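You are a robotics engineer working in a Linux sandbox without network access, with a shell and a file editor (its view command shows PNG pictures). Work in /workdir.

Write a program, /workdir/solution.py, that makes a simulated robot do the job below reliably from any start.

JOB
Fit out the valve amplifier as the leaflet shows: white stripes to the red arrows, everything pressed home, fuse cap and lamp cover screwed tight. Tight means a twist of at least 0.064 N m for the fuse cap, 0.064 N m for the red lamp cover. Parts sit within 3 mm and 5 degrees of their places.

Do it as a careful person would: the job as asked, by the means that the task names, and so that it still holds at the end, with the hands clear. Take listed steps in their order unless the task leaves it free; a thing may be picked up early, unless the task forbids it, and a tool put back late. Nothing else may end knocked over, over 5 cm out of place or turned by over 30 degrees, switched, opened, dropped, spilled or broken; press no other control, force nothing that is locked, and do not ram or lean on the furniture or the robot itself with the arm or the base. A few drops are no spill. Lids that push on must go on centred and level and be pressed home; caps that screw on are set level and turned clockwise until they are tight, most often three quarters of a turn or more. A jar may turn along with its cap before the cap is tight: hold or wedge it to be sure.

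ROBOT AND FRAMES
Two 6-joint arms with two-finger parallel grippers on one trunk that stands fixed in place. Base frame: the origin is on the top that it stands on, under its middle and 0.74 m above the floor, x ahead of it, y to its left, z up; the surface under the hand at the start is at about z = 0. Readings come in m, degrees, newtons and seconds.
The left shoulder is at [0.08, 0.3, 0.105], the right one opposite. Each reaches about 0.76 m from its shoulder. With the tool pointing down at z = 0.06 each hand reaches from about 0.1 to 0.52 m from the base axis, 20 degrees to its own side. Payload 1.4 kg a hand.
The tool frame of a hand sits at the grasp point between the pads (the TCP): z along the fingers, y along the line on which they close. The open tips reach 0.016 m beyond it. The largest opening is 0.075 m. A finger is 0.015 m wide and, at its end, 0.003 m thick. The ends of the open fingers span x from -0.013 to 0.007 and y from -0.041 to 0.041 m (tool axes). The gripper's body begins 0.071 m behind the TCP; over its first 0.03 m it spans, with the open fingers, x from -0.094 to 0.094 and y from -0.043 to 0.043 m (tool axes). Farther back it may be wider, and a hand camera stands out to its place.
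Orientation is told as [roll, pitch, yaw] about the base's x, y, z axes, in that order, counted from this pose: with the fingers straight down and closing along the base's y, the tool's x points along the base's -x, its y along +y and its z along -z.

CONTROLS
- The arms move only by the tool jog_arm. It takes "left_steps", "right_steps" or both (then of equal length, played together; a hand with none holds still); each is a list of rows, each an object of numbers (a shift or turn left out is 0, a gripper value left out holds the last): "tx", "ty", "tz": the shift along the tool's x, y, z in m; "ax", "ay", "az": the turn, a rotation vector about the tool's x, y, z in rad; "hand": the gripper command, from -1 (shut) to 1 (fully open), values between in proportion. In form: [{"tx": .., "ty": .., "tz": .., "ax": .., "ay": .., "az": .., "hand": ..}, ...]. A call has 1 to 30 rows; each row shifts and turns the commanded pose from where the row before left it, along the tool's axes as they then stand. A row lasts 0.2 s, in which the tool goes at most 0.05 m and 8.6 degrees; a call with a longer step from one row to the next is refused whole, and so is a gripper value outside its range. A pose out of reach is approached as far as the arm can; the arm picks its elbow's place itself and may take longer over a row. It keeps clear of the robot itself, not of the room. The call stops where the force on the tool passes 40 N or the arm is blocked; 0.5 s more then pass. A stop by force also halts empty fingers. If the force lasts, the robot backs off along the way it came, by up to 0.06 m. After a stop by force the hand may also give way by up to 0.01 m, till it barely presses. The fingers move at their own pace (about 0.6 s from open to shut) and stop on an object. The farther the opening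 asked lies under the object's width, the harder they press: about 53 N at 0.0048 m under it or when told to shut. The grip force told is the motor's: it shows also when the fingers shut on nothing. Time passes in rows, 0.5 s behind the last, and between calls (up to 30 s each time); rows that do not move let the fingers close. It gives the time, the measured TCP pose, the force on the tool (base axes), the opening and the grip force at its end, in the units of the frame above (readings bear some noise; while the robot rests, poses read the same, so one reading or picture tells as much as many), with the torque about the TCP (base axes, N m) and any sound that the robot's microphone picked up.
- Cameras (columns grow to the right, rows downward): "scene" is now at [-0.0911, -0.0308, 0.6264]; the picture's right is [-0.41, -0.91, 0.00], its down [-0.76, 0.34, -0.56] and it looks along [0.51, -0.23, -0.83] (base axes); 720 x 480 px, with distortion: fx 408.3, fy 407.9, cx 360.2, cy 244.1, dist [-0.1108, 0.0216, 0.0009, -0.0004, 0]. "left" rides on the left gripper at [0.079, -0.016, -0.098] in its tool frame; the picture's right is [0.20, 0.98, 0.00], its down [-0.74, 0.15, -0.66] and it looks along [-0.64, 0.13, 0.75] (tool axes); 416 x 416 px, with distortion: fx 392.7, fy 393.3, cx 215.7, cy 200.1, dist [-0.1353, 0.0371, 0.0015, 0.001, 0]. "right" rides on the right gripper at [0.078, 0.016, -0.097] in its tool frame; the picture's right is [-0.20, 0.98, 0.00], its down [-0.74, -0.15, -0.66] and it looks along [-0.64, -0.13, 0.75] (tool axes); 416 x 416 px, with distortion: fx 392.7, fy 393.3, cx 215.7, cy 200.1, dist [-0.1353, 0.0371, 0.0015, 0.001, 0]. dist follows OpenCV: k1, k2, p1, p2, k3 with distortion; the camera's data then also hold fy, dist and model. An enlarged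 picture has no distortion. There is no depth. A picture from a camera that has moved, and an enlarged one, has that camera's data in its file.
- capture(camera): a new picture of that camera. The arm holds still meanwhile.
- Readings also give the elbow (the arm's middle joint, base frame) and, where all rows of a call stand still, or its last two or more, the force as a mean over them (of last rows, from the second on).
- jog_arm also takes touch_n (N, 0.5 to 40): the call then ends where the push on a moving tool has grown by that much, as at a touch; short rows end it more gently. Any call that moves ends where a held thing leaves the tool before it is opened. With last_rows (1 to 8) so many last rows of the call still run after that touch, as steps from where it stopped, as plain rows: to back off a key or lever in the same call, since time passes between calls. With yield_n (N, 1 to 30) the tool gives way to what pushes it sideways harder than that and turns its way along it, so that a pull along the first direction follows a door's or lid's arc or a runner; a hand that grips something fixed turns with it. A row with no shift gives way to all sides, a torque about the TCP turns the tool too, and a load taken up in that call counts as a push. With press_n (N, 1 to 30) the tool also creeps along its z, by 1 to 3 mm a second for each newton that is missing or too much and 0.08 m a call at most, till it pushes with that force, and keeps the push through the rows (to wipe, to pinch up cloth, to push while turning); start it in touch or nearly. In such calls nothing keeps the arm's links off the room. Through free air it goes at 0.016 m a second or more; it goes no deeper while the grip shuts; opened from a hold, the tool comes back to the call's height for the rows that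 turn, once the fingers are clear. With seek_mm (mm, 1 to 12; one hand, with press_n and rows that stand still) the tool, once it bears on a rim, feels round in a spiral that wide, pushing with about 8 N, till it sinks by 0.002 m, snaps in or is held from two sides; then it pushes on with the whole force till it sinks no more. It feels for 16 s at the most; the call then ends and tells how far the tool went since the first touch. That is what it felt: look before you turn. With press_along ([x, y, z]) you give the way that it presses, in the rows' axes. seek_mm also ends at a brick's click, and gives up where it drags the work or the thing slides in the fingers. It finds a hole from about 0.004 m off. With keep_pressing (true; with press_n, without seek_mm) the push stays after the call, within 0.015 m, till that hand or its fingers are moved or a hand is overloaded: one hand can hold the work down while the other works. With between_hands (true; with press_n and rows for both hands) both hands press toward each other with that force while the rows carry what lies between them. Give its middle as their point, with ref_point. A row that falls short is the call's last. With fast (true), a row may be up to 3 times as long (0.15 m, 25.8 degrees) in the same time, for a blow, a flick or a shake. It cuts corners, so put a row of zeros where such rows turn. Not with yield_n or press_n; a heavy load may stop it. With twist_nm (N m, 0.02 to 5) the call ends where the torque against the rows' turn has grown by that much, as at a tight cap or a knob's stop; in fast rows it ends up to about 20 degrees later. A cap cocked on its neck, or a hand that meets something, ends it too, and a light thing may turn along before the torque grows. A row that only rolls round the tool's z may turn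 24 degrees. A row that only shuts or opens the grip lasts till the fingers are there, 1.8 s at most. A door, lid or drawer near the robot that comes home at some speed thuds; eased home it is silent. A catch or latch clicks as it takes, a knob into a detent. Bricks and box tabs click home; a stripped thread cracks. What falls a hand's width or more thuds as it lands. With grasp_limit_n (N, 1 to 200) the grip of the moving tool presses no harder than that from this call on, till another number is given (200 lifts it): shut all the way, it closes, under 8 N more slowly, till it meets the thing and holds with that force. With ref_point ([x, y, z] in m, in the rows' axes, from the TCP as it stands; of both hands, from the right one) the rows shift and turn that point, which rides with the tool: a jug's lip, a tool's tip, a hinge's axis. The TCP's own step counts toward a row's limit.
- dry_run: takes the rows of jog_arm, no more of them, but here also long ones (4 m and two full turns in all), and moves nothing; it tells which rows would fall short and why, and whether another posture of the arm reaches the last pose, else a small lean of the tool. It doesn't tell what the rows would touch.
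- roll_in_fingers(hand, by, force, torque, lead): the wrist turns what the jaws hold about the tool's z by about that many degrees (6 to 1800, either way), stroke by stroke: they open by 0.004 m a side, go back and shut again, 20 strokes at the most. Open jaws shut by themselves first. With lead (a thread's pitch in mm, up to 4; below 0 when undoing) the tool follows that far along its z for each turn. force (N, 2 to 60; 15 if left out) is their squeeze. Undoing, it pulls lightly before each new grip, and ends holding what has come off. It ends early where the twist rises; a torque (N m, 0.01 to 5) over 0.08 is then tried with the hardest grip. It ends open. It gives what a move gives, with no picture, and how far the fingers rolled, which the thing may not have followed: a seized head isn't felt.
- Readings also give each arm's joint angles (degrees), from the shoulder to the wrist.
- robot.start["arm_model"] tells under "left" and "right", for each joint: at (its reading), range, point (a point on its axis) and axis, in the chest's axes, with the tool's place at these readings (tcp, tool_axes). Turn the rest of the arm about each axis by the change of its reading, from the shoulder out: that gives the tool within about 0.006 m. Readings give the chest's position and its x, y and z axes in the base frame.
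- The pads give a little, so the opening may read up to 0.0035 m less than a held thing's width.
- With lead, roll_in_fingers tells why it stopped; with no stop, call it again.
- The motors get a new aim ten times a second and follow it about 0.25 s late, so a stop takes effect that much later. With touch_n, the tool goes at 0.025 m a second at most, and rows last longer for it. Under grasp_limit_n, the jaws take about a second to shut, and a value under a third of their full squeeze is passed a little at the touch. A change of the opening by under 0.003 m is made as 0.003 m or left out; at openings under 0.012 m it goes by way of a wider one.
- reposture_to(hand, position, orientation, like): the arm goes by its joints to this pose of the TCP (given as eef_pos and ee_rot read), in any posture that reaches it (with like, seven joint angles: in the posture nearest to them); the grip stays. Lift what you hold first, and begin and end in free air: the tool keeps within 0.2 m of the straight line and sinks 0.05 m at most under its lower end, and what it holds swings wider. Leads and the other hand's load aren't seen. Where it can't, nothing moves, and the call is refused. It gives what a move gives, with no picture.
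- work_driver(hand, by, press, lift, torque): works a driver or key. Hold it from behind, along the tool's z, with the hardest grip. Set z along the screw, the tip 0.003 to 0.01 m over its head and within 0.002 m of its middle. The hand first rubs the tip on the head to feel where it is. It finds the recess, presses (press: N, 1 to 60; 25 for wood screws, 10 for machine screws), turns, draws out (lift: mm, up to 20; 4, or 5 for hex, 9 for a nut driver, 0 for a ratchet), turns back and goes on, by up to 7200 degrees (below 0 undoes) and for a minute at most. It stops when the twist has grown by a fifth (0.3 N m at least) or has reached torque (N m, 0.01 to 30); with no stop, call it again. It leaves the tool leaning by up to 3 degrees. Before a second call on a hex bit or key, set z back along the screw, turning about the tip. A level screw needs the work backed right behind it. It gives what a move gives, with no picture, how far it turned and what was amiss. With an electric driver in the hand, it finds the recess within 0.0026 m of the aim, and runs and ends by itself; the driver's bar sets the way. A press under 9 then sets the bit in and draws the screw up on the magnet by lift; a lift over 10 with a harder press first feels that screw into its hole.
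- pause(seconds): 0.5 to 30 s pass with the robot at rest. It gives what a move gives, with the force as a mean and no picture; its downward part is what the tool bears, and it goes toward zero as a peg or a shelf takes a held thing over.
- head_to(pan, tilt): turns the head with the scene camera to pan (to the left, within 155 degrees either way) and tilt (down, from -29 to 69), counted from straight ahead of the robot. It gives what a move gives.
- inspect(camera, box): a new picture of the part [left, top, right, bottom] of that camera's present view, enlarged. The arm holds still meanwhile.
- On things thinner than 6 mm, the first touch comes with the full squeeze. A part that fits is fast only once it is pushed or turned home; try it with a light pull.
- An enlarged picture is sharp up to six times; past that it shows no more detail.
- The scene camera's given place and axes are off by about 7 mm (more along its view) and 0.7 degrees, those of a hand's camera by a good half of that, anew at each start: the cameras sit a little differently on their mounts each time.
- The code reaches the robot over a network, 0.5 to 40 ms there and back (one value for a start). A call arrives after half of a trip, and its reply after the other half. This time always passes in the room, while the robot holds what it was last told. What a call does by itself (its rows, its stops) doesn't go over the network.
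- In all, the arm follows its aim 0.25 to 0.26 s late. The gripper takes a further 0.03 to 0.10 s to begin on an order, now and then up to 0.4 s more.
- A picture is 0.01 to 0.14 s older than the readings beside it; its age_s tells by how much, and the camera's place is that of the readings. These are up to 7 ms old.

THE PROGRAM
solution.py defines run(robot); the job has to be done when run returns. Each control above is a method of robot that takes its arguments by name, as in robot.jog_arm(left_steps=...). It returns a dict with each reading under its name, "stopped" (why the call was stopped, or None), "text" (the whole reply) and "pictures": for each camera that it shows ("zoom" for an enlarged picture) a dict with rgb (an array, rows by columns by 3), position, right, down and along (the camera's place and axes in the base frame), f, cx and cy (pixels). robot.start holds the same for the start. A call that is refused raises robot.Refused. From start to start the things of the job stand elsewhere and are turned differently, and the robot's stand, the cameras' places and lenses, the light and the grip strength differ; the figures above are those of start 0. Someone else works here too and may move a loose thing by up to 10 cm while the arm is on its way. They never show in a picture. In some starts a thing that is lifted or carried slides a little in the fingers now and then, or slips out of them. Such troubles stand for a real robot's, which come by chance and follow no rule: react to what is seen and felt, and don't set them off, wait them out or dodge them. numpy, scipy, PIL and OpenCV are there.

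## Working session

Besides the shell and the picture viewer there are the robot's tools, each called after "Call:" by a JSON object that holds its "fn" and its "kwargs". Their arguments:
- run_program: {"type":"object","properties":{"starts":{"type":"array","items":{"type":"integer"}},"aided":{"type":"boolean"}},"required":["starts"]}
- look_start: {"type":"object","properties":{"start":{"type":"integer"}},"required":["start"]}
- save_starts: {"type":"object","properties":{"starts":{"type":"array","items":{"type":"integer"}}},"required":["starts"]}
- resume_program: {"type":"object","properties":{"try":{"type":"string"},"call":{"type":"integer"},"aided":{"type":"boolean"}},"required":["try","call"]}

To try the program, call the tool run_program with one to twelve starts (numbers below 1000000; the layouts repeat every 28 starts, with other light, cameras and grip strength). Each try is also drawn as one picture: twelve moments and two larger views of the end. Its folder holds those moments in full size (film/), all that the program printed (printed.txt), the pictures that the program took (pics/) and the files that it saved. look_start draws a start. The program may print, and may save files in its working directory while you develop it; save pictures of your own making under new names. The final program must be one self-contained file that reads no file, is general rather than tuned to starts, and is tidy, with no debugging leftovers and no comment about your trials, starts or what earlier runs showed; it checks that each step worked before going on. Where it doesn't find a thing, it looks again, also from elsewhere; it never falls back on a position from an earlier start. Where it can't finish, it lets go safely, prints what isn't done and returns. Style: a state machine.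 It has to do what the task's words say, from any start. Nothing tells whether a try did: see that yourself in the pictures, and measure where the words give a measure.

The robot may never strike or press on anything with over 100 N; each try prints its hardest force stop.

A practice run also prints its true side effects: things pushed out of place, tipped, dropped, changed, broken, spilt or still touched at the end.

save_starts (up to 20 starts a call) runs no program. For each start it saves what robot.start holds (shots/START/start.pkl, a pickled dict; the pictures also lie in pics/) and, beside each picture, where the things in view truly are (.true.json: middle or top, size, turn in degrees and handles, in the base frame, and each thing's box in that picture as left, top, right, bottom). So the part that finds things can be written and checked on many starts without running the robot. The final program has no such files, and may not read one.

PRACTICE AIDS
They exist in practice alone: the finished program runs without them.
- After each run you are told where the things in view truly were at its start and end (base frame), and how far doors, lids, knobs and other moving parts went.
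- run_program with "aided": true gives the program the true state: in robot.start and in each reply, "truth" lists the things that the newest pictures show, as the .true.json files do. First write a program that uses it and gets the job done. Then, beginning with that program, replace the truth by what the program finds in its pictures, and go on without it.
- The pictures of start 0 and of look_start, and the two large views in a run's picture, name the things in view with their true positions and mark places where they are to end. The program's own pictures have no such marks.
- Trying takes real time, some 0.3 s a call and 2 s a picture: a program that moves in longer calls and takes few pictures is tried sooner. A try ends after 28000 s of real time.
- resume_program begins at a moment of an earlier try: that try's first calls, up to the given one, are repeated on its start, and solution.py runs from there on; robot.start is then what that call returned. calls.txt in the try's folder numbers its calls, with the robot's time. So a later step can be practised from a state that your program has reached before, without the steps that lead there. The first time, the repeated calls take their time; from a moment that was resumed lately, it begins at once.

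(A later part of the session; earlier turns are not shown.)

```bash
cd /workdir; cat src/20_calibration.py src/40_space.py
```

```text
# ----------------------------------------------------------------------------
# Pictures, and the calibration of arms and cameras against the chassis
# ----------------------------------------------------------------------------

DECK_Z, SOCKET_Z = 0.0555, 0.059
FRONT_SOCKETS = [(-0.002, y) for y in (0.136, 0.074, 0.012, -0.062, -0.124)]
BACK_SOCKETS = [(0.062, y) for y in (0.096, 0.034, -0.032)]
SHAFTS = [(-0.0635, y) for y in (0.150, 0.098, 0.046, -0.006)]
PIN_HOLES = [(0.00875 * np.cos(a), 0.00875 * np.sin(a)) for a in np.arange(22.5, 360, 45) * DEG]
DIAL_DOTS = [(0.017 * np.cos(a), 0.017 * np.sin(a)) for a in np.arange(-120, 121, 30) * DEG]


class Picture:
    """A picture with its lens and the best known pose of its camera."""

    def __init__(self, camera, data):
        self.camera, self.rgb = camera, np.asarray(data["rgb"])
        self.size = np.array(self.rgb.shape[1::-1])
        self.focal = np.array([data["f"], data.get("fy", data["f"])])
        self.centre = np.array([data["cx"], data["cy"]])
        self.distortion = np.asarray(data.get("dist", np.zeros(5)), float)
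        left, _, right = np.linalg.svd(np.column_stack([data["right"], data["down"], data["along"]]))
        self.told = pose(left @ right, data["position"])
        self.frame = self.told

    def project(self, points, frame=None):
        """Pixels of points; far outside of the picture for points that the camera cannot see."""
        frame = self.frame if frame is None else frame
        local = (np.asarray(points) - frame[:3, 3]) @ frame[:3, :3]
        depth = np.maximum(local[..., 2], 1e-4)
        x, y = local[..., 0] / depth, local[..., 1] / depth
        square = x * x + y * y
        if self.distortion.any():
            k1, k2, p1, p2 = self.distortion[:4]
            gain = 1 + np.minimum(square, 2.5) * (k1 + k2 * np.minimum(square, 2.5))
            x, y = (x * gain + 2 * p1 * x * y + p2 * (square + 2 * x * x),
                    y * gain + 2 * p2 * x * y + p1 * (square + 2 * y * y))
        pixels = np.stack([x, y], -1) * self.focal + self.centre
        return np.where(((local[..., 2] > 0.01) & (square < 3))[..., None], pixels, -1e4)

    def rays(self, pixels):
        lens = np.array([[self.focal[0], 0, self.centre[0]], [0, self.focal[1], self.centre[1]], [0, 0, 1]])
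        flat = cv2.undistortPointsIter(np.reshape(pixels, (-1, 1, 2)).astype(float), lens, self.distortion,
                                       None, None, (cv2.TERM_CRITERIA_COUNT, 20, 0))[:, 0]
        return np.column_stack([flat, np.ones(len(flat))]) @ self.frame[:3, :3].T

    def on_level(self, pixels, z):
        rays = self.rays(pixels)
        return self.frame[:3, 3] + rays * (z - self.frame[2, 3]) / rays[:, 2:]

    def holds(self, pixels, border=1):
        return np.all((pixels >= border) & (pixels <= self.size - 1 - border), -1)

    def scale_at(self, point):
        """Metres for each pixel at that point."""
        return np.linalg.norm(point - self.frame[:3, 3], axis=-1) / self.focal[0]


def sample(image, pixels):
    """Image values at an array of pixels, interpolated."""
    flat = pixels.reshape(-1, 2).astype(np.float32)
    width = 1024
    padded = np.pad(flat, ((0, width - len(flat) % width), (0, 0))).reshape(-1, width, 2)
    values = cv2.remap(image, padded, None, cv2.INTER_LINEAR, borderMode=cv2.BORDER_REPLICATE)
    return values.reshape((-1,) + image.shape[2:])[:len(flat)].reshape(pixels.shape[:-1] + image.shape[2:])


def level_grid(x_range, y_range, z, step):
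    x, y = np.meshgrid(np.arange(*x_range, step), np.arange(*y_range, step), indexing="ij")
    return np.stack([x, y, np.full(x.shape, z)], -1)


def peak_of(scores):
    """Best score and its place between the cells, or None where that lies on the border."""
    i, j = np.unravel_index(np.argmax(scores), scores.shape)
    if not (0 < i < scores.shape[0] - 1 and 0 < j < scores.shape[1] - 1):
        return None
    place = []
    for k, (a, b, c) in ((i, scores[i - 1:i + 2, j]), (j, scores[i, j - 1:j + 2])):
        place.append(k + 0.5 * (a - c) / min(a - 2 * b + c, -1e-9))
    return scores[i, j], np.array(place)


def pattern(half, step, ground, discs):
    """A square drawing of discs, each given as x, y, radius and shade."""
    cells = np.arange(-round(half / step), round(half / step) + 1) * step
    drawing = np.full((len(cells), len(cells)), ground, np.float32)
    for x, y, radius, shade in discs:
        cover = np.clip((radius - np.hypot(cells[:, None] - x, cells - y)) / (1.5 * step) + 0.5, 0, 1)
        drawing += (cover * (shade - drawing)).astype(np.float32)
    return drawing


def find_pattern(picture, grey, frame, centre, drawing, step, reach, least):
    """The pixel at which a flat pattern shows that is expected round a point of the frame."""
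    cells = np.arange(-(len(drawing) // 2 + round(reach / step)), len(drawing) // 2 + round(reach / step) + 1) * step
    grid = np.stack(np.broadcast_arrays(cells[:, None], cells, 0.0), -1) + centre
    pixels = picture.project(apply(frame, grid))
    patch = sample(grey, pixels)
    found = peak_of(cv2.matchTemplate(patch, drawing, cv2.TM_CCOEFF_NORMED))
    if found is None or found[0] < least or patch.std() < 6:
        return None
    pixel = picture.project(apply(frame, centre + np.append(found[1] - round(reach / step), 0) * step))
    return pixel if picture.holds(pixel, 0.6 * step * len(drawing) / 2 / picture.scale_at(apply(frame, centre))) else None


def chassis_marks(picture, chassis, reach=None):
    """Points of the chassis and their pixels: whole sockets and dials within a reach, else single holes and dots."""
    grey = picture.rgb.min(2).astype(np.float32)
    if reach:
        step = 0.0006
        socket = pattern(0.019, step, 0.5, [(0, 0, 0.0158, 1), (0, 0, 0.0042, 0), (-0.004, 0, 0.002, 0)]
                         + [(x, y, 0.0014, 0.1) for x, y in PIN_HOLES])
        dial = cv2.GaussianBlur(pattern(0.019, step, 0, [(x, y, 0.0014, 1) for x, y in DIAL_DOTS]), (0, 0), 1)
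        wanted = [((x, y, SOCKET_Z), socket, 0.7) for x, y in FRONT_SOCKETS + BACK_SOCKETS]
        wanted += [((x, y, DECK_Z), dial, 0.45) for x, y in SHAFTS]
    else:
        step, reach = 0.0003, 0.0018
        hole = cv2.GaussianBlur(pattern(0.0027, step, 1, [(0, 0, 0.0014, 0)]), (0, 0), 1)
        dot = cv2.GaussianBlur(pattern(0.003, step, 0, [(0, 0, 0.001, 1)]), (0, 0), 1.3)
        wanted = [((x + u, y + v, SOCKET_Z), hole, 0.8) for x, y in FRONT_SOCKETS + BACK_SOCKETS for u, v in PIN_HOLES]
        wanted += [((x + u, y + v, DECK_Z), dot, 0.8) for x, y in SHAFTS for u, v in DIAL_DOTS]
    points, pixels = [], []
    for centre, drawing, least in wanted:
        place = apply(chassis, centre)
        if unit(picture.frame[:3, 3] - place)[2] > 0.2 and picture.holds(picture.project(place), 0):
            pixel = find_pattern(picture, grey, chassis, np.array(centre), drawing, step, reach, least)
            if pixel is not None:
                points.append(centre)
                pixels.append(pixel)
    return np.reshape(points, (-1, 3)), np.reshape(pixels, (-1, 2))


class Calibration:
    """A Kalman filter over the chassis' pose, the cameras' mounts and the errors of the joints.

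    Each camera also has a passing error that is forgotten as its joints move on, so that
    the latest look at the chassis counts most while the arm stays near that posture.
    """

    PASSING = {"scene": np.array([3e-4] * 3 + [0.03 * DEG] * 3), "arm": np.array([0.1, 0.06, 0.06, 0.12, 0.14, 0.1]) * DEG}
    MOUNT_SPREAD = [0.003, 0.003, 0.008] + [0.35 * DEG] * 3

    def __init__(self, start):
        blocks = {"chassis": ([0, 0, 0], [0.02, 0.02, 0.05]),
                  "scene mount": ([0] * 6, [0.005, 0.005, 0.015] + [0.6 * DEG] * 3),
                  "scene passing": ([0] * 6, self.PASSING["scene"])}
        self.nominal_mount, self.joints, self.play = {}, {}, {}
        for side in SIDES:
            blocks[side + " mount"] = ([0] * 6, self.MOUNT_SPREAD)
            blocks[side + " zero"] = ([0] * 6, np.array([0.7, 0.7, 0.7, 1.5, 1.5, 2.5]) * DEG)
            blocks[side + " flex"] = (np.array([0, 0.03, 0.03, 0.3, 0.3, 0]) * DEG, np.array([0, 0.05, 0.05, 0.3, 0.3, 0]) * DEG)
            blocks[side + " play"] = (np.array([0.12, 0.03, 0.02, 0.02, 0.05, 0.04]) * DEG,
                                      np.array([0.06, 0.02, 0.02, 0.04, 0.05, 0.05]) * DEG)
            blocks[side + " sag"] = (np.array([0, 0, 0, 0.11, 0.15, 0]) * DEG, np.array([0, 0, 0, 0.1, 0.1, 0]) * DEG)
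            blocks[side + " passing"] = ([0] * 6, self.PASSING["arm"])
            tool = read_tool(start, side)
            self.nominal_mount[side] = inverse(tool) @ Picture(side, start["pictures"][side]).told
            self.joints[side], self.play[side] = joints_for(side, tool), np.zeros(6)
        ends = np.cumsum([len(mean) for mean, _ in blocks.values()])
        self.at = {name: np.arange(end - len(blocks[name][0]), end) for name, end in zip(blocks, ends)}
        self.state = np.concatenate([mean for mean, _ in blocks.values()]).astype(float)
        self.covariance = np.diag(np.concatenate([spread for _, spread in blocks.values()]) ** 2 + 1e-14)

    @property
    def chassis(self):
        return flat_pose(*self.state[self.at["chassis"]])

    def forget(self, block, kept, spread):
        index = self.at[block]
        self.state[index] *= kept
        gain = np.ones(len(self.state))
        gain[index] = kept
        self.covariance *= np.outer(gain, gain)
        self.covariance[index, index] += (1 - np.square(kept)) * np.square(spread)

    def place_chassis(self, x, y, yaw):
        self.forget("chassis", 0.0, [0.015, 0.015, 0.04])
        self.state[self.at["chassis"]] = x, y, yaw

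    def head_moved(self):
        self.forget("scene passing", 0.0, self.PASSING["scene"])

    def arm_moved(self, side, joints):
        change = joints - self.joints[side]
        self.joints[side] = joints
        self.play[side] = np.clip(self.play[side] - change / (0.15 * DEG), -1, 1)
        self.forget(side + " passing", np.exp(-abs(change) / (12 * DEG)), self.PASSING["arm"])

    def joint_errors(self, side, torques, state=None):
        state = self.state if state is None else state
        zero, flex, play, sag, passing = (state[self.at[f"{side} {name}"]] for name in ("zero", "flex", "play", "sag", "passing"))
        return zero + flex * torques + play * self.play[side] + sag * np.tanh(torques / 0.1) + passing

    def true_joints(self, side, read):
        return read + self.joint_errors(side, gravity_torques(side, read))

    def read_joints(self, side, true):
        rough = true - self.joint_errors(side, gravity_torques(side, true))
        return true - self.joint_errors(side, gravity_torques(side, rough))

    def mount(self, side, state=None):
        state = self.state if state is None else state
        return self.nominal_mount[side] @ from_step(state[self.at[side + " mount"]])

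    def camera_model(self, picture):
        """The camera's true pose as a function of the filter's state."""
        side = picture.camera
        if side == "scene":
            return lambda state: picture.told @ from_step(state[self.at["scene mount"]] + state[self.at["scene passing"]])
        read = joints_for(side, picture.told @ inverse(self.nominal_mount[side]))
        torques = gravity_torques(side, read)
        return lambda state: tool_pose(side, read + self.joint_errors(side, torques, state)) @ self.mount(side, state)

    def locate(self, picture):
        picture.frame = self.camera_model(picture)(self.state)

    def fitted(self, picture, points, pixels, noise):
        """State, covariance and pixel misses after taking in where points of the chassis show."""
        camera = self.camera_model(picture)
        used = np.concatenate([index for name, index in self.at.items() if name.startswith((picture.camera, "chassis"))])
        state, weights = self.state.copy(), np.ones(len(points))

        def seen_from(values):
            trial = state.copy()
            trial[used] = values
            return inverse(flat_pose(*trial[self.at["chassis"]])) @ camera(trial)

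        for turn in range(4):
            frame = seen_from(state[used])
            if turn < 2:
                moves = np.zeros((6, len(state)))
                moves[:, used] = step_between(frame, np.array([seen_from(state[used] + 1e-5 * e) for e in np.eye(len(used))])).T / 1e-5
            expected, pixel_slopes = slopes(lambda step: picture.project(points, frame @ from_step(step)), np.zeros(6))
            misses = np.linalg.norm(pixels - expected, axis=1)
            if turn:
                weights = 1 / (1 + (misses / (2.5 * noise)) ** 2) ** 2
            scale = (np.sqrt(weights) / noise)[:, None]
            rows, triangle = np.linalg.qr((pixel_slopes * scale[..., None]).reshape(-1, 6))
            measure = triangle @ moves
            gain = np.linalg.solve(measure @ self.covariance @ measure.T + np.eye(len(measure)), measure @ self.covariance).T
            state = self.state + gain @ (rows.T @ ((pixels - expected) * scale).ravel() + measure @ (state - self.state))
        covariance = self.covariance - gain @ measure @ self.covariance
        return state, (covariance + covariance.T) / 2, misses

    def take_in(self, picture, reach=None):
        """Refines the calibration from a picture of the chassis; returns how many marks agree."""
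        self.locate(picture)
        chassis, count = self.chassis, 0
        scale = picture.scale_at(chassis[:3, 3] + UP * DECK_Z)
        for search in ([reach, 0.004] if reach else []):
            points, pixels = chassis_marks(picture, chassis, search)
            if len(points) < 2:
                break
            state = self.fitted(picture, points, pixels, max(0.0008 / scale, 0.5))[0]
            picture.frame, chassis = self.camera_model(picture)(state), flat_pose(*state[self.at["chassis"]])
        points, pixels = chassis_marks(picture, chassis)
        if len(points) >= 5:
            noise = max(0.00015 / scale, 0.35)
            state, covariance, misses = self.fitted(picture, points, pixels, noise)
            count = int(np.sum(misses < 2.5 * noise))
            if count >= max(5, 0.6 * len(points)):
                self.state, self.covariance = state, covariance
            else:
                count = 0
        self.locate(picture)
        return count


def read_tool(reply, side):
    turn = Rotation.from_euler("xyz", reply[side + "_ee_rot"], degrees=True).as_matrix()
    return pose(turn @ TOOL_DOWN, reply[side + "_eef_pos"])


def find_chassis(picture):
    """The chassis' x, y and yaw from its eight white sockets in a wide picture, or None."""
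    step = 0.003
    grid = level_grid((0.0, 0.8), (-0.8, 0.8), SOCKET_Z, step)
    pixels = picture.project(grid)
    grey = sample(picture.rgb.min(2).astype(np.float32), pixels) * picture.holds(pixels)
    socket = pattern(0.024, step, 0.5, [(0, 0, 0.0158, 1), (0, 0, 0.005, 0.4)])
    match = cv2.matchTemplate(np.pad(grey.astype(np.float32), len(socket) // 2), socket, cv2.TM_CCOEFF_NORMED)
    match = cv2.dilate(np.clip(np.nan_to_num(match), 0, 1), np.ones((2, 2))) ** 2
    best = (0.0, None)
    for yaw in np.arange(-45, 45.1, 1.5) * DEG:
        offsets = np.round(np.array(FRONT_SOCKETS + BACK_SOCKETS) @ axis_turn(2, yaw)[:2, :2].T / step).astype(int)
        total = sum(np.roll(match, -offset, (0, 1)) for offset in offsets)
        cell = np.unravel_index(np.argmax(total), total.shape)
        best = max(best, (total[cell], (*grid[cell][:2], yaw)), key=lambda entry: entry[0])
    return best[1] if best[0] > 2.5 else None


# ----------------------------------------------------------------------------
# Obstacles, the arm's own shape, and routes between postures
# ----------------------------------------------------------------------------

FAR, FLOOR_GIVE = 0.06, 0.002
TIP_Z, FINGER_EDGE_X = 0.016, 0.007


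@dataclass
class Solid:
    """A box, or a cylinder round its z, given by the pose of its middle and its half sizes."""

    frame: np.ndarray
    half: np.ndarray
    is_round: bool = False

    def distance(self, points):
        local = abs((points - self.frame[:3, 3]) @ self.frame[:3, :3])
        if self.is_round:
            beyond = np.stack([np.hypot(local[..., 0], local[..., 1]), local[..., 2]], -1) - self.half[1:]
        else:
            beyond = local - self.half
        return np.linalg.norm(np.maximum(beyond, 0), axis=-1) + np.minimum(beyond.max(-1), 0)

    def corners(self):
        if self.is_round:
            outline = [(np.cos(a), np.sin(a), z) for a in np.arange(16) * np.pi / 8 for z in (-1, 1)]
        else:
            outline = list(itertools.product((-1, 1), repeat=3))
        return apply(self.frame, outline * self.half)


def box(frame, low, high):
    return Solid(frame @ pose(place=np.add(low, high) / 2), np.subtract(high, low) / 2)


def cylinder(frame, radius, bottom, top, centre=(0.0, 0.0)):
    return Solid(frame @ pose(place=(*centre, (bottom + top) / 2)), np.array([radius, radius, (top - bottom) / 2]), True)


def rod(start, end, radius):
    return cylinder(along_axis(np.subtract(end, start), start), radius, 0, np.linalg.norm(np.subtract(end, start)))


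def gaps(solids, centres, radii, floor=True):
    """The least distance, up to FAR, between the solids and each set of spheres."""
    flat, radii = centres.reshape(-1, 3), np.broadcast_to(radii, centres.shape[:-1]).ravel()
    least = np.minimum(flat[:, 2] - radii + FLOOR_GIVE, FAR) if floor else np.full(len(flat), FAR)
    x, y, z = np.ascontiguousarray(flat.T)
    low, high, reach = flat.min(0, initial=np.inf), flat.max(0, initial=-np.inf), radii + FAR
    for solid in solids:
        middle, extent = solid.frame[:3, 3], abs(solid.frame[:3, :3]) @ solid.half
        if np.all((middle + extent + 2 * FAR > low) & (middle - extent - 2 * FAR < high)):
            near = np.flatnonzero((abs(x - middle[0]) < extent[0] + reach) & (abs(y - middle[1]) < extent[1] + reach)
                                  & (abs(z - middle[2]) < extent[2] + reach))
            least[near] = np.minimum(least[near], solid.distance(flat[near]) - radii[near])
    return least.reshape(centres.shape[:-1]).min(-1)


def finger_back(z):
    """How far the finger's slanted edge reaches along the tool's x."""
    return np.interp(z, (-0.058, -0.04, TIP_Z), (-0.095, -0.058, -0.007))


def finger_thickness(z):
    return np.interp(z, (-0.058, -0.02, TIP_Z), (0.028, 0.012, 0.003))


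def hand_spheres(side, opening):
    """Spheres (x, y, z, radius) that fill the hand, in the tool's frame."""
    spheres = []
    for z in (0.0145, 0.008, 0.0, -0.01, -0.022, -0.036, -0.052):
        thickness = finger_thickness(z)
        radius = min(thickness / 2, 0.006)
        for x in np.linspace(FINGER_EDGE_X - radius, finger_back(z) + radius, 2 if z > 0 else 3 if z > -0.03 else 4):
            for out in {radius, thickness - radius}:
                spheres += [(x, sign * (opening / 2 + out), z, radius) for sign in (-1, 1)]
    spheres += [(x, y, -0.076, 0.016) for x in (-0.084, -0.059, -0.034, -0.009) for y in (-0.031, 0, 0.031)]
    spheres += [(-0.044, 0, z, 0.032) for z in (-0.11, -0.145)] + [(-0.085, 0, -0.102, 0.018)]
    spheres += [(x, -0.016 * SIDES[side] * (x + 0.02) / 0.1, -0.122, 0.01) for x in (0.0, 0.025, 0.05)]
    return np.array(spheres + [(0.085, -0.016 * SIDES[side], -0.109, 0.022)])


LINK_SPHERES = [np.array(spheres) for spheres in (
    [(0, 0, 0.18, 0.048), (0, 0, UPPER_ARM, 0.06)],
    [(0.03, 0, 0.05, 0.058)] + [(x, 0, 0.06, 0.042) for x in (0.09, 0.15, 0.2)],
    [(0, 0, 0, 0.045), (0.05, 0, -0.02, 0.04), (0.06, 0, -0.065, 0.045), (0, 0, -WRIST_DROP, 0.036)])]


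def arm_spheres(side, joints, on_tool):
    """Centres and radii of the spheres of the arm's links and of those that ride on the tool."""
    frames = link_frames(side, np.reshape(joints, (-1, 6)))
    sets = LINK_SPHERES + [on_tool]
    centres = [apply(frame, spheres[:, :3]) for frame, spheres in zip(frames[:3] + frames[-1:], sets)]
    return np.concatenate(centres, -2), np.concatenate(sets)[:, 3]


def own_arm_gaps(side, joints):
    """How near the hand and its camera come to the upper arm."""
    upper, *_, tool = link_frames(side, np.reshape(joints, (-1, 6)))
    local = apply(inverse(upper) @ tool, [(0.085, 0, -0.109), (0, 0, -0.076), (-0.085, 0, -0.076), (0, 0, 0)])
    local[..., 2] -= np.clip(local[..., 2], 0, UPPER_ARM)
    return np.linalg.norm(local, axis=-1).min(-1) - 0.075


def arm_solids(side, joints):
    """The arm and its hand, without the fingers."""
    upper, fore, wrist, _, tool = link_frames(side, joints)
    lens = (0.085, -0.016 * SIDES[side], -0.109)
    return [rod(upper[:3, 3], fore[:3, 3], 0.045), rod(apply(fore, (-0.06, 0, 0.03)), apply(fore, (0.07, 0, 0.03)), 0.065),
            rod(apply(fore, (0, 0, 0.06)), wrist[:3, 3], 0.045), box(wrist, (-0.045, -0.045, -0.11), (0.105, 0.045, 0.045)),
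            box(tool, (-0.1, -0.047, -0.095), (0.008, 0.047, -0.058)), cylinder(tool, 0.033, -0.17, -0.09, (-0.044, 0)),
            rod(apply(tool, (-0.02, 0, -0.122)), apply(tool, lens), 0.009), box(tool @ pose(place=lens), [-0.02] * 3, [0.02] * 3)]


def finger_corners(tool, opening):
    """The corner points of each of the two fingers."""
    corners = np.array([(x, opening / 2 + out, z) for z in (TIP_Z, -0.04, -0.058)
                        for x, out in ((FINGER_EDGE_X, 0), (FINGER_EDGE_X, finger_thickness(z)), (finger_back(z), 0))])
    return [apply(tool, corners * (1, sign, 1)) for sign in (-1, 1)]


class Screens:
    """Convex bodies, given by their corners, that hide what is behind them."""

    def __init__(self, bodies):
        self.planes = [np.unique(ConvexHull(corners).equations.round(7), axis=0) for corners in bodies]
        self.middles = np.reshape([corners.mean(0) for corners in bodies], (-1, 3))
        self.radii = np.array([np.linalg.norm(corners - corners.mean(0), axis=1).max() for corners in bodies])

    def hide(self, eye, points):
        rays = np.reshape(points, (-1, 3)) - eye
        hidden = np.zeros(len(rays), bool)
        if len(rays):
            way, distances = unit(rays.mean(0)), np.linalg.norm(self.middles - eye, axis=1)
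            apart = np.arccos(np.clip(unit(self.middles - eye) @ way, -1, 1)) - np.arcsin(np.minimum(self.radii / distances, 1))
            for index in np.flatnonzero((apart < np.arccos(min((unit(rays) @ way).min(), 1))) | (distances < self.radii)):
                planes = self.planes[index]
                start, slope = planes[:, :3] @ eye + planes[:, 3], rays @ planes[:, :3].T
                if start.max() > 0 and not np.any((start > 0) & (start + slope.min(0) > 0)):
                    reach = -start / np.where(abs(slope) < 1e-12, 1e-12, slope)
                    hidden |= np.where(slope < 0, reach, 0).max(1) < np.where(slope >= 0, reach, 1).min(1).clip(max=0.995)
        return hidden.reshape(np.shape(points)[:-1])


def trunk_solids():
    solids = [cylinder(pose(), 0.056, -0.1, 0.03), rod((0, 0, 0), (-0.01, 0, 0.2), 0.035), rod((0, 0, 0.15), (-0.1, 0, 0.57), 0.035)]
    for root in (pose(place=arm_root(side) * (1, 1, 0)) for side in SIDES):
        solids += [cylinder(root, 0.047, 0, 0.14), box(root, (-0.039, -0.104, -0.1), (0.039, 0.104, 0.002))]
    return solids


def sweep(start, end):
    """The size of a joint move, roughly in rows at the plain pace."""
    return np.max(abs(end - start) / (np.array([6, 6, 6.5, 8, 8, 8]) * DEG), axis=-1)


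class Router:
    """Finds routes for one arm, with what rides on its tool, among solids."""

    ROOM = 0.022

    def __init__(self, side, solids, on_tool):
        self.side, self.solids, self.on_tool = side, solids, on_tool

    def gaps(self, joints):
        own = np.minimum(wrist_room(joints), own_arm_gaps(self.side, joints))
        return np.minimum(gaps(self.solids, *arm_spheres(self.side, joints, self.on_tool)), own)

    def ways_out(self, joints):
        """Postures above this one and nearer to the shoulder."""
        tool = tool_pose(self.side, joints)
        inward = unit((arm_root(self.side) - tool[:3, 3]) * (1, 1, 0))
        shifts = [UP * up + inward * back for up, back in ((0.03, 0), (0.07, 0), (0.12, 0), (0.07, 0.04), (0.13, 0.06), (0.19, 0.1))]
        found = joints_for(self.side, np.array([shifted(tool, shift) for shift in shifts + [-0.06 * tool[:3, 2]]]))
        raised = [joints - np.array([0, bend, 0, 0, 0, 0]) * DEG for bend in (8, 18, 32)]
        folded = [np.r_[joints[0], np.array([-20, 100, 60, 90]) * DEG, joints[5]]]
        found = np.concatenate([found[~np.isnan(found).any(1)], raised, folded])
        return np.clip(found, JOINT_LOW, JOINT_HIGH)

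    def route(self, start, goal):
        """Postures from the start to the goal, joined by free straight joint moves."""
        ends = np.array([start, goal])
        end_gaps, end_places = self.gaps(ends) - 0.0015, tool_pose(self.side, ends)[:, :3, 3]

        def is_free(first, second):
            joints = np.linspace(first, second, 2 + int(4 * sweep(first, second)))
            away = np.linalg.norm(tool_pose(self.side, joints)[:, None, :3, 3] - end_places, axis=-1)
            return np.all(self.gaps(joints) >= np.minimum(self.ROOM, (end_gaps + 0.2 * np.maximum(away - 0.02, 0)).min(1)))

        if is_free(start, goal):
            return ends
        nodes = np.concatenate([ends, self.ways_out(start), self.ways_out(goal)])
        chance = np.random.default_rng(0)
        blocked = np.zeros((2, 2), bool)
        for _ in range(4):
            blocked = np.pad(blocked, (0, len(nodes) - len(blocked)))
            lengths, checked = sweep(nodes[:, None], nodes) + 1, set()
            for _ in range(120):
                length, before = dijkstra(np.where(blocked, 0, lengths), indices=0, return_predecessors=True)
                if np.isinf(length[1]):
                    break
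                chain = [1]
                while chain[-1]:
                    chain.append(before[chain[-1]])
                for edge in zip(chain, chain[1:]):
                    if edge not in checked and not is_free(*nodes[list(edge)]):
                        blocked[edge] = blocked[edge[::-1]] = True
                        break
                    checked.add(edge)
                else:
                    return nodes[chain[::-1]]
            more = np.clip(nodes[chance.integers(len(nodes), size=60)] + chance.normal(0, 14 * DEG, (60, 6)), JOINT_LOW, JOINT_HIGH)
            nodes = np.concatenate([nodes, more[np.argsort(-self.gaps(more), kind="stable")[:12]]])
        raise Trouble("no free route")

    def rows(self, route):
        """A posture for each row: quick in open space, slow near things, round corners and at both ends."""
        rows = []
        for first, second in zip(route, route[1:]):
            joints = np.linspace(first, second, 3 + int(4 * sweep(first, second)))
            tools = tool_pose(self.side, joints)
            steps = step_between(tools[:-1], tools[1:])
            pace = np.interp(minimum_filter1d(self.gaps(joints), 5)[1:], (0.005, 0.025, FAR), (0.45, 1.0, 2.0))
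            times = np.maximum(np.linalg.norm(steps[:, :3], axis=1) / 0.047, np.linalg.norm(steps[:, 3:], axis=1) / (9 * DEG))
            done = np.cumsum(times) - times / 2
            pace = np.minimum(pace, np.sqrt(0.25 + 1.2 * np.minimum(done, times.sum() - done)))
            clock = np.r_[0, np.cumsum(np.maximum(times / pace, 1e-6))]
            ticks = np.linspace(0, clock[-1], 1 + int(np.ceil(clock[-1])))[1:]
            rows += list(first + np.interp(ticks, clock, np.linspace(0, 1, len(clock)))[:, None] * (second - first))
        return np.array(rows)
```

```bash
cd /workdir; cat src/50_parts.py src/70_plan.py
```

```text
# ----------------------------------------------------------------------------
# The parts and the bench
# ----------------------------------------------------------------------------

MM = 0.001


@dataclass(eq=False)
class Kind:
    """A sort of part, round about its z, with the foot at z = 0. The tables are in mm.

    body:     (height, radius) along its outside
    look:     (height, radius, colour) along the surface that shows, each colour for the stretch up to there
    mark:     colour and height of the patch by which it is spotted
    holds:    the heights at which it can be pinched
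    stripe:   the heights between which its white stripe lies
    """

    name: str
    count: int
    body: list
    look: list
    mark: tuple
    holds: tuple
    stripe: tuple = None

    def __post_init__(self):
        self.heights, self.radii = np.array(self.body).T * MM
        self.length, self.radius = self.heights[-1], self.radii.max()

    def radius_at(self, height):
        return np.interp(height, self.heights, self.radii)


def valve(name, count, colour, base_top, glass, plates, holds):
    """A valve: pins, a striped base, and clear glass with grey plates and a silvered dome inside."""
    low, high, radius = plates
    top = glass[-1][0]
    look = [(2, 0, None), (2, 9.8, None), (14, 9.8, "grey" if colour == "black" else None), (14, 14, colour), (base_top, 14, colour),
            (base_top, 5, None), (low, 5, None), (low, radius, "grey"), (high, radius, "grey"), (high, 5, "grey"), (top - 9, 5, None),
            (top - 9, 10, None), (top - 4, 8, "grey"), (top - 2, 0, "grey"), (base_top, 14, None)]
    look += [(height, width - 0.4, "glass") for height, width in glass]
    return Kind(name, count, [(0, 10), (13.9, 10), (14, 14.2), (base_top, 14.2)] + glass, look, (colour, 24), holds,
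                (17, base_top - 2))


TALL = valve("tall valve", 2, "black", 33, [(37, 16), (90, 16), (97, 12), (100, 5)], (43, 81, 10.5), (52, 66, 80))
RECTIFIER = valve("rectifier valve", 1, "red", 36, [(78, 19), (96, 13), (106, 12.5), (112, 5)], (47, 92, 9.5), (26, 76, 103))
SHORT = valve("short valve", 3, "brown", 33, [(35, 13.6), (67, 13.6), (73, 10), (76, 4)], (43, 58, 9.5), (25, 46, 58))
CAPACITOR = Kind("blue capacitor", 2, [(0, 10), (13.9, 10), (14, 14.2), (27.9, 14.2), (28, 17), (80, 17), (82, 15)],
                 [(2, 0, None), (2, 9.8, None), (14, 9.8, None), (14, 14.2, "black"), (28, 14.2, "black"), (28, 16, "blue"),
                  (29, 17, "blue"), (80, 17, "blue"), (82, 15, "blue"), (82, 13.5, "blue"), (82, 0, "metal")], ("blue", 55),
                 (42, 56, 70), (16, 26))
SHIELD = Kind("valve shield", 3, [(0, 17.5), (68, 17.2), (70, 15.5)],
              [(68, 0, None), (68, 16.3, "grey"), (0, 16.5, "inside"), (0, 17.5, "steel"), (68, 17.2, "steel"), (70, 15.5, "steel"),
               (70, 6, "steel"), (70, 0, "inside")], ("pale", 35), (22, 40, 56))
KNOB = Kind("cream knob", 4, [(0, 11.5), (2.9, 11.5), (3, 9.6), (17, 8.3)],
            [(9, 0, None), (9, 3, None), (0, 3, None), (0, 11.5, "cream"), (3, 11.5, "cream"), (3, 9.6, "cream"),
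             (16, 8.4, "cream"), (17, 7.6, "cream"), (17, 0, "cream")], ("cream", 10), (10,))
COVER = Kind("red lamp cover", 1, [(0, 10), (10, 10), (14, 8.3), (19, 7.8), (23, 5.3), (25, 1)],
             [(20, 0, None), (20, 7, "dark red"), (0, 7, "dark red"), (0, 9.8, "red"), (10, 9.6, "red"), (14, 8.2, "red"),
              (19, 7.7, "red"), (22, 6.2, "red"), (24, 3.8, "red"), (25, 0, "red")], ("red", 12), (7,))
CAP = Kind("fuse cap", 1, [(0, 10), (18, 10)],
           [(15, 0, None), (15, 7, "black"), (0, 7, "black"), (0, 9.7, "black"), (16, 9.5, "black"), (18, 8, "black"), (18, 0, "black")],
           ("black", 9), (10,))
BULB = Kind("pilot bulb", 1, [(0, 4.3), (12, 4.3), (22, 4.6), (26, 2)],
            [(0, 0, None), (0, 4.3, "brass"), (12, 4.3, "brass"), (14, 4.6, "cream"), (22, 4.6, "cream"), (24.8, 3.2, "cream"),
             (26, 0, "cream")], ("cream", 20), (19,))
FUSE = Kind("white fuse", 1, [(0, 3), (32, 3)],
            [(0, 0, None), (0, 3.1, "grey"), (6, 3.1, "grey"), (6, 2.9, None), (26, 2.9, "pale"), (26, 3.1, None), (32, 3.1, "grey"),
             (32, 0, "grey")], ("pale", 22), (27,))
KINDS = [CAPACITOR, SHORT, RECTIFIER, COVER, KNOB, SHIELD, BULB, TALL, CAP, FUSE]

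STRIPE_ANGLES = np.arange(180) * 2 * DEG


@dataclass(eq=False)
class Part:
    """A part; the x of its frame points to where its stripe is or most likely is."""

    kind: Kind
    frame: np.ndarray
    quality: float = 0.0
    fitted: bool = False
    stripe_seen: bool = False
    no_stripe: np.ndarray = field(default_factory=lambda: np.zeros(len(STRIPE_ANGLES), bool))

    def point(self, height):
        return self.frame[:3, 3] + np.multiply.outer(height, self.frame[:3, 2])

    @property
    def middle(self):
        return self.point(self.kind.length / 2)

    @property
    def stands(self):
        return abs(self.frame[2, 2]) > 0.8

    def solids(self):
        kind = self.kind
        if kind.stripe:
            return [cylinder(self.frame, 0.0142, 0.002, 0.04), cylinder(self.frame, kind.radius, 0.028, kind.length)]
        return [cylinder(self.frame, kind.radius, 0, kind.length)]

    def spheres(self):
        """Spheres (x, y, z, radius) that fill the part, in its own frame."""
        kind, spheres = self.kind, []
        ball = min(kind.radius / 2, 0.006)
        for height in np.linspace(ball, kind.length - ball, 2 + int(kind.length / 0.022)):
            out = max(kind.radius_at(height) - ball, 0)
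            spheres += [(out * np.cos(a), out * np.sin(a), height, ball) for a in np.arange(6) * np.pi / 3]
        return np.array(spheres)


FUSE_HOLDER, LAMP_HOLDER = (-0.0635, -0.086), (-0.0635, -0.148)
RACK_HALF, RACK_TOP, RACK_FOOT = (0.124, 0.062), 0.022, 0.008
RACK_HOLES = [(x, y) for x in (-0.093, -0.031, 0.031, 0.093) for y in (-0.031, 0.031)]
TRAY_HALF, TRAY_TOP = (0.124, 0.07), 0.008
FUSE_STANDS, STAND_TOP = [(-0.092, 0.04), (-0.092, -0.006)], 0.02
LEAFLET_LEAN, LEAFLET_HEIGHT, LEAFLET_HALF = 30 * DEG, 0.305, 0.21
MAT = (-0.405, -0.5), (0.375, 0.55)


def on_mat(chassis, points, border=0.0):
    flat = apply(inverse(chassis), points)[..., :2]
    return np.all((flat > np.add(MAT[0], border)) & (flat < np.subtract(MAT[1], border)), -1)


class Bench:
    """The chassis, what stands round it, and the parts that are known."""

    def __init__(self, chassis):
        self.chassis, self.parts = chassis, []
        self.rack, self.tray = chassis @ flat_pose(0.02, 0.288, 0), chassis @ flat_pose(0.02, -0.3, 0)
        self.leaflet = chassis @ flat_pose(0.18, -0.002, 0)

    def fixtures(self):
        """What both hides things and stands in the way."""
        chassis = self.chassis
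        sheet = self.leaflet @ pose(axis_turn(1, LEAFLET_LEAN))
        return trunk_solids() + [
            box(chassis, (-0.091, -0.192, -0.1), (0.099, 0.188, DECK_Z)),
            box(chassis, (0.042, -0.181, 0), (0.087, -0.093, 0.124)), box(chassis, (0.042, 0.131, 0), (0.091, 0.184, 0.105)),
            cylinder(chassis, 0.0095, 0, 0.073, FUSE_HOLDER), cylinder(chassis, 0.0066, 0, 0.08, FUSE_HOLDER),
            cylinder(chassis, 0.0095, 0, 0.0615, LAMP_HOLDER), cylinder(chassis, 0.0066, 0, 0.068, LAMP_HOLDER),
            box(self.rack, (-RACK_HALF[0], -RACK_HALF[1], -0.1), (*RACK_HALF, RACK_TOP)),
            box(self.tray, (-TRAY_HALF[0], -TRAY_HALF[1], -0.1), (*TRAY_HALF, TRAY_TOP)),
            box(sheet, (0, -LEAFLET_HALF, 0), (0.004, LEAFLET_HALF, LEAFLET_HEIGHT)),
            cylinder(chassis, 0.095, -0.1, 0.03, (0.095, 0.505))]

    def obstacles(self, without=()):
        chassis = self.chassis
        room = [box(chassis, (-1, MAT[0][1] - 0.2, 0), (1, MAT[0][1] - 0.005, 1.5)), box(chassis, (MAT[1][0], -1, 0), (0.6, 1.5, 1.5)),
                box(self.leaflet, (0.06, -LEAFLET_HALF, 0), (0.2, LEAFLET_HALF, 0.1)),
                box(chassis, (0.1, 0.68, 0), (0.4, 1.2, 0.28)), cylinder(chassis, 0.06, 0, 0.075, (0.095, 0.505))]
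        room += [cylinder(chassis, 0.003, 0, 0.069, shaft) for shaft in SHAFTS]
        room += [cylinder(self.tray, 0.009, 0, STAND_TOP, stand) for stand in FUSE_STANDS]
        return self.fixtures() + room + [solid for part in self.parts if part not in without for solid in part.solids()]

    def missing(self, kind):
        return kind.count - sum(part.kind is kind for part in self.parts)

    def ground(self, sight, pixels):
        """Where the rays of these pixels meet the rack, the tray or the mat."""
        places = sight.picture.on_level(pixels, 0.001)
        for frame, half, top in ((self.tray, TRAY_HALF, TRAY_TOP), (self.rack, RACK_HALF, RACK_TOP)):
            above = sight.picture.on_level(pixels, top + 0.001)
            inside = [np.all(abs(apply(inverse(frame), points)[:, :2]) < np.add(half, 0.002), 1) for points in (above, places)]
            places = np.where(np.any(inside, 0)[:, None], above, places)
        return places

    def off_tray(self, points):
        """How far points lie beside the tray."""
        return np.linalg.norm(np.maximum(abs(apply(inverse(self.tray), points)[..., :2]) - TRAY_HALF, 0), axis=-1)

    def stood(self, kind, place, upright=True):
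        """The foot and axis of a part that stands at that place."""
        if kind.stripe and np.all(abs(apply(inverse(self.rack), place)[:2]) < RACK_HALF):
            ground = RACK_FOOT
        else:
            ground = TRAY_TOP if self.off_tray(place) == 0 else 0.0
        return np.array([*place[:2], ground if upright else ground + kind.length]), UP if upright else -UP

    def laid(self, kind, middles, headings):
        """Feet and axes of a part that has come to lie at these places, on the mat, the tray or both."""
        level = np.stack([np.cos(headings), np.sin(headings), 0 * headings], -1)
        along = np.union1d(kind.heights, np.linspace(0, kind.length, 9)) - kind.length / 2
        radii = kind.radius_at(along + kind.length / 2)
        beside = self.off_tray(middles[..., None, :] + along[:, None] * level[..., None, :])
        least = np.maximum(radii, np.where(beside < radii, TRAY_TOP + np.sqrt(np.maximum(radii ** 2 - beside ** 2, 0)), 0))
        rises = np.arange(-12, 12.1, 1.0) * DEG
        middle_z = (least[..., None, :] - rises[:, None] * along).max(-1)
        rise = rises[np.argmin(middle_z + 1e-4 * abs(rises), -1)]
        axes = unit(level + rise[..., None] * UP)
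        return middles * (1, 1, 0) + middle_z.min(-1)[..., None] * UP - axes * kind.length / 2, axes


@dataclass(eq=False)
class Seat:
    """A place on the chassis, in the leaflet's step. A part's foot meets it at the rim and is home at the level."""

    step: int
    kind: Kind
    place: tuple
    level: float
    rim: float
    part: Part = None
    done: bool = False

    def frame(self, chassis):
        return chassis @ flat_pose(*self.place, np.pi, self.level)


def leaflet_seats():
    sockets = [(2, TALL, BACK_SOCKETS[0]), (2, TALL, BACK_SOCKETS[1]), (2, RECTIFIER, BACK_SOCKETS[2])]
    sockets += [(3, CAPACITOR, place) for place in FRONT_SOCKETS[3:]] + [(4, SHORT, place) for place in FRONT_SOCKETS[:3]]
    seats = [Seat(step, kind, place, 0.045, SOCKET_Z) for step, kind, place in sockets]
    seats += [Seat(5, SHIELD, place, 0.057, 0.045 + SHORT.length) for place in FRONT_SOCKETS[:3]]
    seats += [Seat(6, FUSE, FUSE_HOLDER, 0.06, 0.0795), Seat(6, BULB, LAMP_HOLDER, 0.057, 0.0675),
              Seat(7, CAP, FUSE_HOLDER, 0.078, 0.088), Seat(7, COVER, LAMP_HOLDER, 0.066, 0.083)]
    return seats + [Seat(8, KNOB, place, 0.059, 0.0685) for place in SHAFTS]


# ----------------------------------------------------------------------------
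# Planning how a part gets to its seat, by way of rests where it is gripped anew
# ----------------------------------------------------------------------------

PARK = np.array([0, -45, 100, 20, 90, 0]) * DEG
SPINS = 24
SPIN_STEP = 2 * np.pi / SPINS
LEANS = np.array([0] + [sign * lean for lean in (8, 16, 24, 32, 40, 45, 50, 55, 60, 68, 79, 90, 105, 120) for sign in (1, -1)]) * DEG
FINGER_ROOM, LEAST_GAP, HOVER = 0.005, 0.003, 0.035
DECK_RESTS = [(-0.066, -0.045), (0.03, 0.155), (0.0, -0.168)]


def other_side(side):
    return "left" if side == "right" else "right"


def spun(angle):
    return pose(axis_turn(2, angle))


@functools.cache
def grasps_of(kind):
    """The ways to hold a part: for each the side, the opening and the tool's pose in the part's frame.

    The fingers close across the axis. With no lean they point down along it; the hand's camera is on the x side.
    """
    bite = float(np.clip(kind.radius - 0.006, 0.002, 0.006))
    heights, solids, grasps = np.linspace(0, kind.length, 100), Part(kind, pose()).solids(), []
    for height, lean in itertools.product(np.array(kind.holds) * MM, LEANS):
        tool = pose(axis_turn(1, lean) @ np.diag([1, -1, -1]), (0, 0, height)) @ pose(place=(0, 0, bite - TIP_Z))
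        x, _, z = apply(inverse(tool), heights[:, None] * UP).T
        radius = kind.radius_at(heights[(z < TIP_Z) & (z > -0.04) & (x < FINGER_EDGE_X) & (x > finger_back(z))]).max()
        for side in SIDES:
            palm = hand_spheres(side, 0)
            palm = palm[palm[:, 2] < -0.06]
            if radius < kind.radius_at(height) + 0.0012 and gaps(solids, apply(tool, palm[:, :3]), palm[:, 3], floor=False) > 0.006:
                grasps.append((side, 2 * (kind.radius + FINGER_ROOM), tool))
    return grasps


@dataclass
class Rest:
    """A pose in which a part may be, but for its spin, and how far it has to be lifted from there."""

    frame: np.ndarray
    lift: float = HOVER
    cost: float = 0.0
    hole: bool = False

    @property
    def stands(self):
        return abs(self.frame[2, 2]) > 0.8


def rest_of(bench, part):
    """The rest in which a part is, and its spin there."""
    if part.stands:
        return Rest(part.frame, HOVER + (0.012 if part.frame[2, 3] > 0.004 else 0)), 0
    frame = along_axis(part.frame[:3, 2], part.frame[:3, 3])
    return Rest(frame), round(heading((inverse(frame) @ part.frame)[:3, 0]) / SPIN_STEP)


def free_rests(bench, kind, solids):
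    """Places where a part can be put down: lying on the mat, standing on something flat, or in the rack."""
    spots = level_grid((0.1, 0.56), (-0.8, 0.7), 0.0, 0.025).reshape(-1, 3)
    spots = spots[on_mat(bench.chassis, spots, 0.08)]
    room = np.min([gaps(solids, shifted_spots[:, None], 0.0, floor=False) for shifted_spots in (spots + 0.003 * UP, spots + 0.03 * UP)], 0)
    reach = np.min([abs(np.linalg.norm(spots - arm_root(side) * (1, 1, 0), axis=1) - 0.3) for side in SIDES], 0)
    merit, rests = np.where((room > min(kind.length / 2 + 0.012, FAR - 0.001)) & (reach < 0.2), room - 0.1 * reach, -np.inf), []
    for _ in range(14):
        spot = spots[np.argmax(merit)]
        if np.isinf(merit.max()):
            break
        merit[np.linalg.norm(spots - spot, axis=1) < 0.08] = -np.inf
        feet, axes = bench.laid(kind, np.tile(spot, (12, 1)), np.arange(12) * np.pi / 6)
        rests += [Rest(along_axis(axis, foot), cost=0.2) for foot, axis in zip(feet, axes)]
        if kind.radius > 0.006 and not kind.stripe:
            rests.append(Rest(pose(place=spot), cost=0.1))
    if kind.stripe:
        raised = [Rest(bench.rack @ flat_pose(*hole, 0, RACK_FOOT), HOVER + 0.012, 0.1, True) for hole in RACK_HOLES]
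    else:
        raised = [Rest(bench.chassis @ flat_pose(*place, 0, DECK_Z), cost=0.3) for place in DECK_RESTS if 0.006 < kind.radius < 0.012]
    clear = gaps(solids, np.reshape([rest.frame[:3, 3] + 0.04 * UP for rest in raised], (-1, 1, 3)), kind.radius, floor=False) > 0.004
    return rests + list(itertools.compress(raised, clear))


def crowding(gap):
    return 0.8 * np.clip(1.3 - gap / 0.01, 0, 1) ** 2 + 0.15 * np.clip(1 - gap / 0.03, 0, 1)


class Reaches:
    """All the ways in which an arm can hold a part at some rests; the fields are arrays of equal length."""

    def __init__(self, calibration, solids, rests, grasps):
        frames, lifts = np.reshape([rest.frame for rest in rests], (-1, 4, 4)), np.array([rest.lift for rest in rests])
        holds = spun(np.arange(SPINS) * SPIN_STEP)[:, None] @ np.array([tool for _, _, tool in grasps])
        upward = np.einsum("ri,sgij->rsgj", frames[:, 2, :3], holds[..., :3, 1:3])
        level = (upward[..., 1] < -0.45) & (abs(upward[..., 0]) < (0.3 if len(rests) == 1 else 0.15))
        rows = []
        for side, opening in {grasp[:2] for grasp in grasps}:
            rest, spin, grasp = np.nonzero(level & [grasp[:2] == (side, opening) for grasp in grasps])
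            tools = frames[rest] @ holds[spin, grasp]
            joints, above = (joints_for(side, shifted(tools, share * lifts[rest, None] * UP)) for share in (0, 1))
            errors = calibration.joint_errors(side, np.zeros(6))
            margin = np.minimum(joint_margin(joints - errors), joint_margin(above - errors))
            good = np.flatnonzero(margin > 3 * DEG)
            router = Router(side, solids + arm_solids(other_side(side), PARK), hand_spheres(side, opening))
            for batch in np.array_split(good, 1 + len(good) // 400):
                gap = router.gaps(joints[batch])
                cost = crowding(gap) + 0.2 * np.clip(1 - margin[batch] / (15 * DEG), 0, 1) + 0.25 * (1 + tools[batch, 2, 2])
                cost += abs(tools[batch, 2, 1])
                rows.append(np.column_stack([rest[batch], spin[batch], grasp[batch], cost, joints[batch]])[gap > LEAST_GAP])
        table = np.concatenate(rows)
        self.rest, self.spin, self.grasp = table[:, :3].T.astype(int)
        self.cost, self.joints = table[:, 3], table[:, 4:]

    def least(self, rows, count, values):
        """For each row and spin, the least of these ways' costs added to a table's values at the opposite spin."""
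        best = np.full((count, SPINS), np.inf)
        np.minimum.at(best, rows, self.cost[:, None] + np.take_along_axis(values, (self.spin[:, None] - np.arange(SPINS)) % SPINS, 1))
        return best


class Plan:
    """What it costs to bring a part to one of some seats, from each rest and each grasp, at each spin of its stripe."""

    def __init__(self, calibration, bench, part, seats, later):
        self.calibration, self.bench, self.part, self.seats = calibration, bench, part, seats
        kind, solids = part.kind, bench.obstacles([part]) + later
        self.grasps = grasps_of(kind)
        self.rests = free_rests(bench, kind, solids)
        between = Reaches(calibration, solids, self.rests, self.grasps)
        self.to_seat = np.full((len(self.grasps), SPINS), np.inf)
        ways = self.seat_ways(self.grasps)
        np.minimum.at(self.to_seat, (ways.grasp, ways.spin), ways.cost)
        if not kind.stripe:
            self.to_seat[:] = self.to_seat.min(1, keepdims=True)
        self.by_rest = np.full(self.to_seat.shape, np.inf)
        for _ in range(4):
            onward = between.least(between.rest, len(self.rests), np.minimum(self.to_seat, self.by_rest)[between.grasp])
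            self.from_rest = np.minimum(onward, 30) + np.array([1 + rest.cost for rest in self.rests])[:, None]
            self.by_rest = between.least(between.grasp, len(self.grasps), self.from_rest[between.rest])

    def seat_ways(self, grasps):
        rests = [Rest(seat.frame(self.bench.chassis), seat.rim - seat.level + 0.015) for seat in self.seats]
        ways = Reaches(self.calibration, self.bench.obstacles([self.part]), rests, grasps)
        lean = np.array([np.arctan2(-tool[0, 2], -tool[2, 2]) for _, _, tool in grasps])[ways.grasp]
        ways.cost += 1.5 * (abs(lean - 12 * DEG) / (45 * DEG)) ** 2
        if self.part.kind.stripe:
            turn = abs(wrap(ways.spin * SPIN_STEP))
            ways.cost += np.where((turn < 50 * DEG) & (lean > -20 * DEG), 0.3 * turn, np.inf)
        return ways

    def pick(self, may_seat):
        """The cost, grasp and posture with which the part is best taken from where it is."""
        rest, spin = rest_of(self.bench, self.part)
        ways = Reaches(self.calibration, self.bench.obstacles([self.part]), [rest], self.grasps)
        onward = np.minimum(self.to_seat, self.by_rest) if may_seat else self.by_rest
        costs = ways.cost + onward[ways.grasp, (ways.spin - spin) % SPINS]
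        if not np.isfinite(costs).any():
            return None
        best = np.argmin(costs)
        return costs[best], self.grasps[ways.grasp[best]], ways.joints[best], rest

    def put(self, side, opening, grip, may_seat, later):
        """The seat or rest for a part that is held so, and the part's pose there."""
        spin = heading(inverse(grip)[:3, 1]) + np.pi / 2
        whole = round(spin / SPIN_STEP)
        choices = []
        if may_seat:
            turn = whole * SPIN_STEP if self.part.kind.stripe else spin
            ways = self.seat_ways([(side, opening, spun(-turn) @ inverse(grip))])
            costs = np.where((ways.spin == whole % SPINS) | (not self.part.kind.stripe), ways.cost, np.inf)
            choices += [(cost, self.seats[rest], self.seats[rest].frame(self.bench.chassis) @ spun(at * SPIN_STEP - turn))
                        for cost, rest, at in zip(costs, ways.rest, ways.spin)]
        ways = Reaches(self.calibration, self.bench.obstacles([self.part]) + later, self.rests, [(side, opening, spun(-spin) @ inverse(grip))])
        costs = ways.cost + self.from_rest[ways.rest, (ways.spin - whole) % SPINS]
        choices += [(cost, self.rests[rest], self.rests[rest].frame @ spun(at * SPIN_STEP - spin))
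                    for cost, rest, at in zip(costs, ways.rest, ways.spin)]
        return sorted((choice for choice in choices if np.isfinite(choice[0])), key=lambda choice: choice[0])
```

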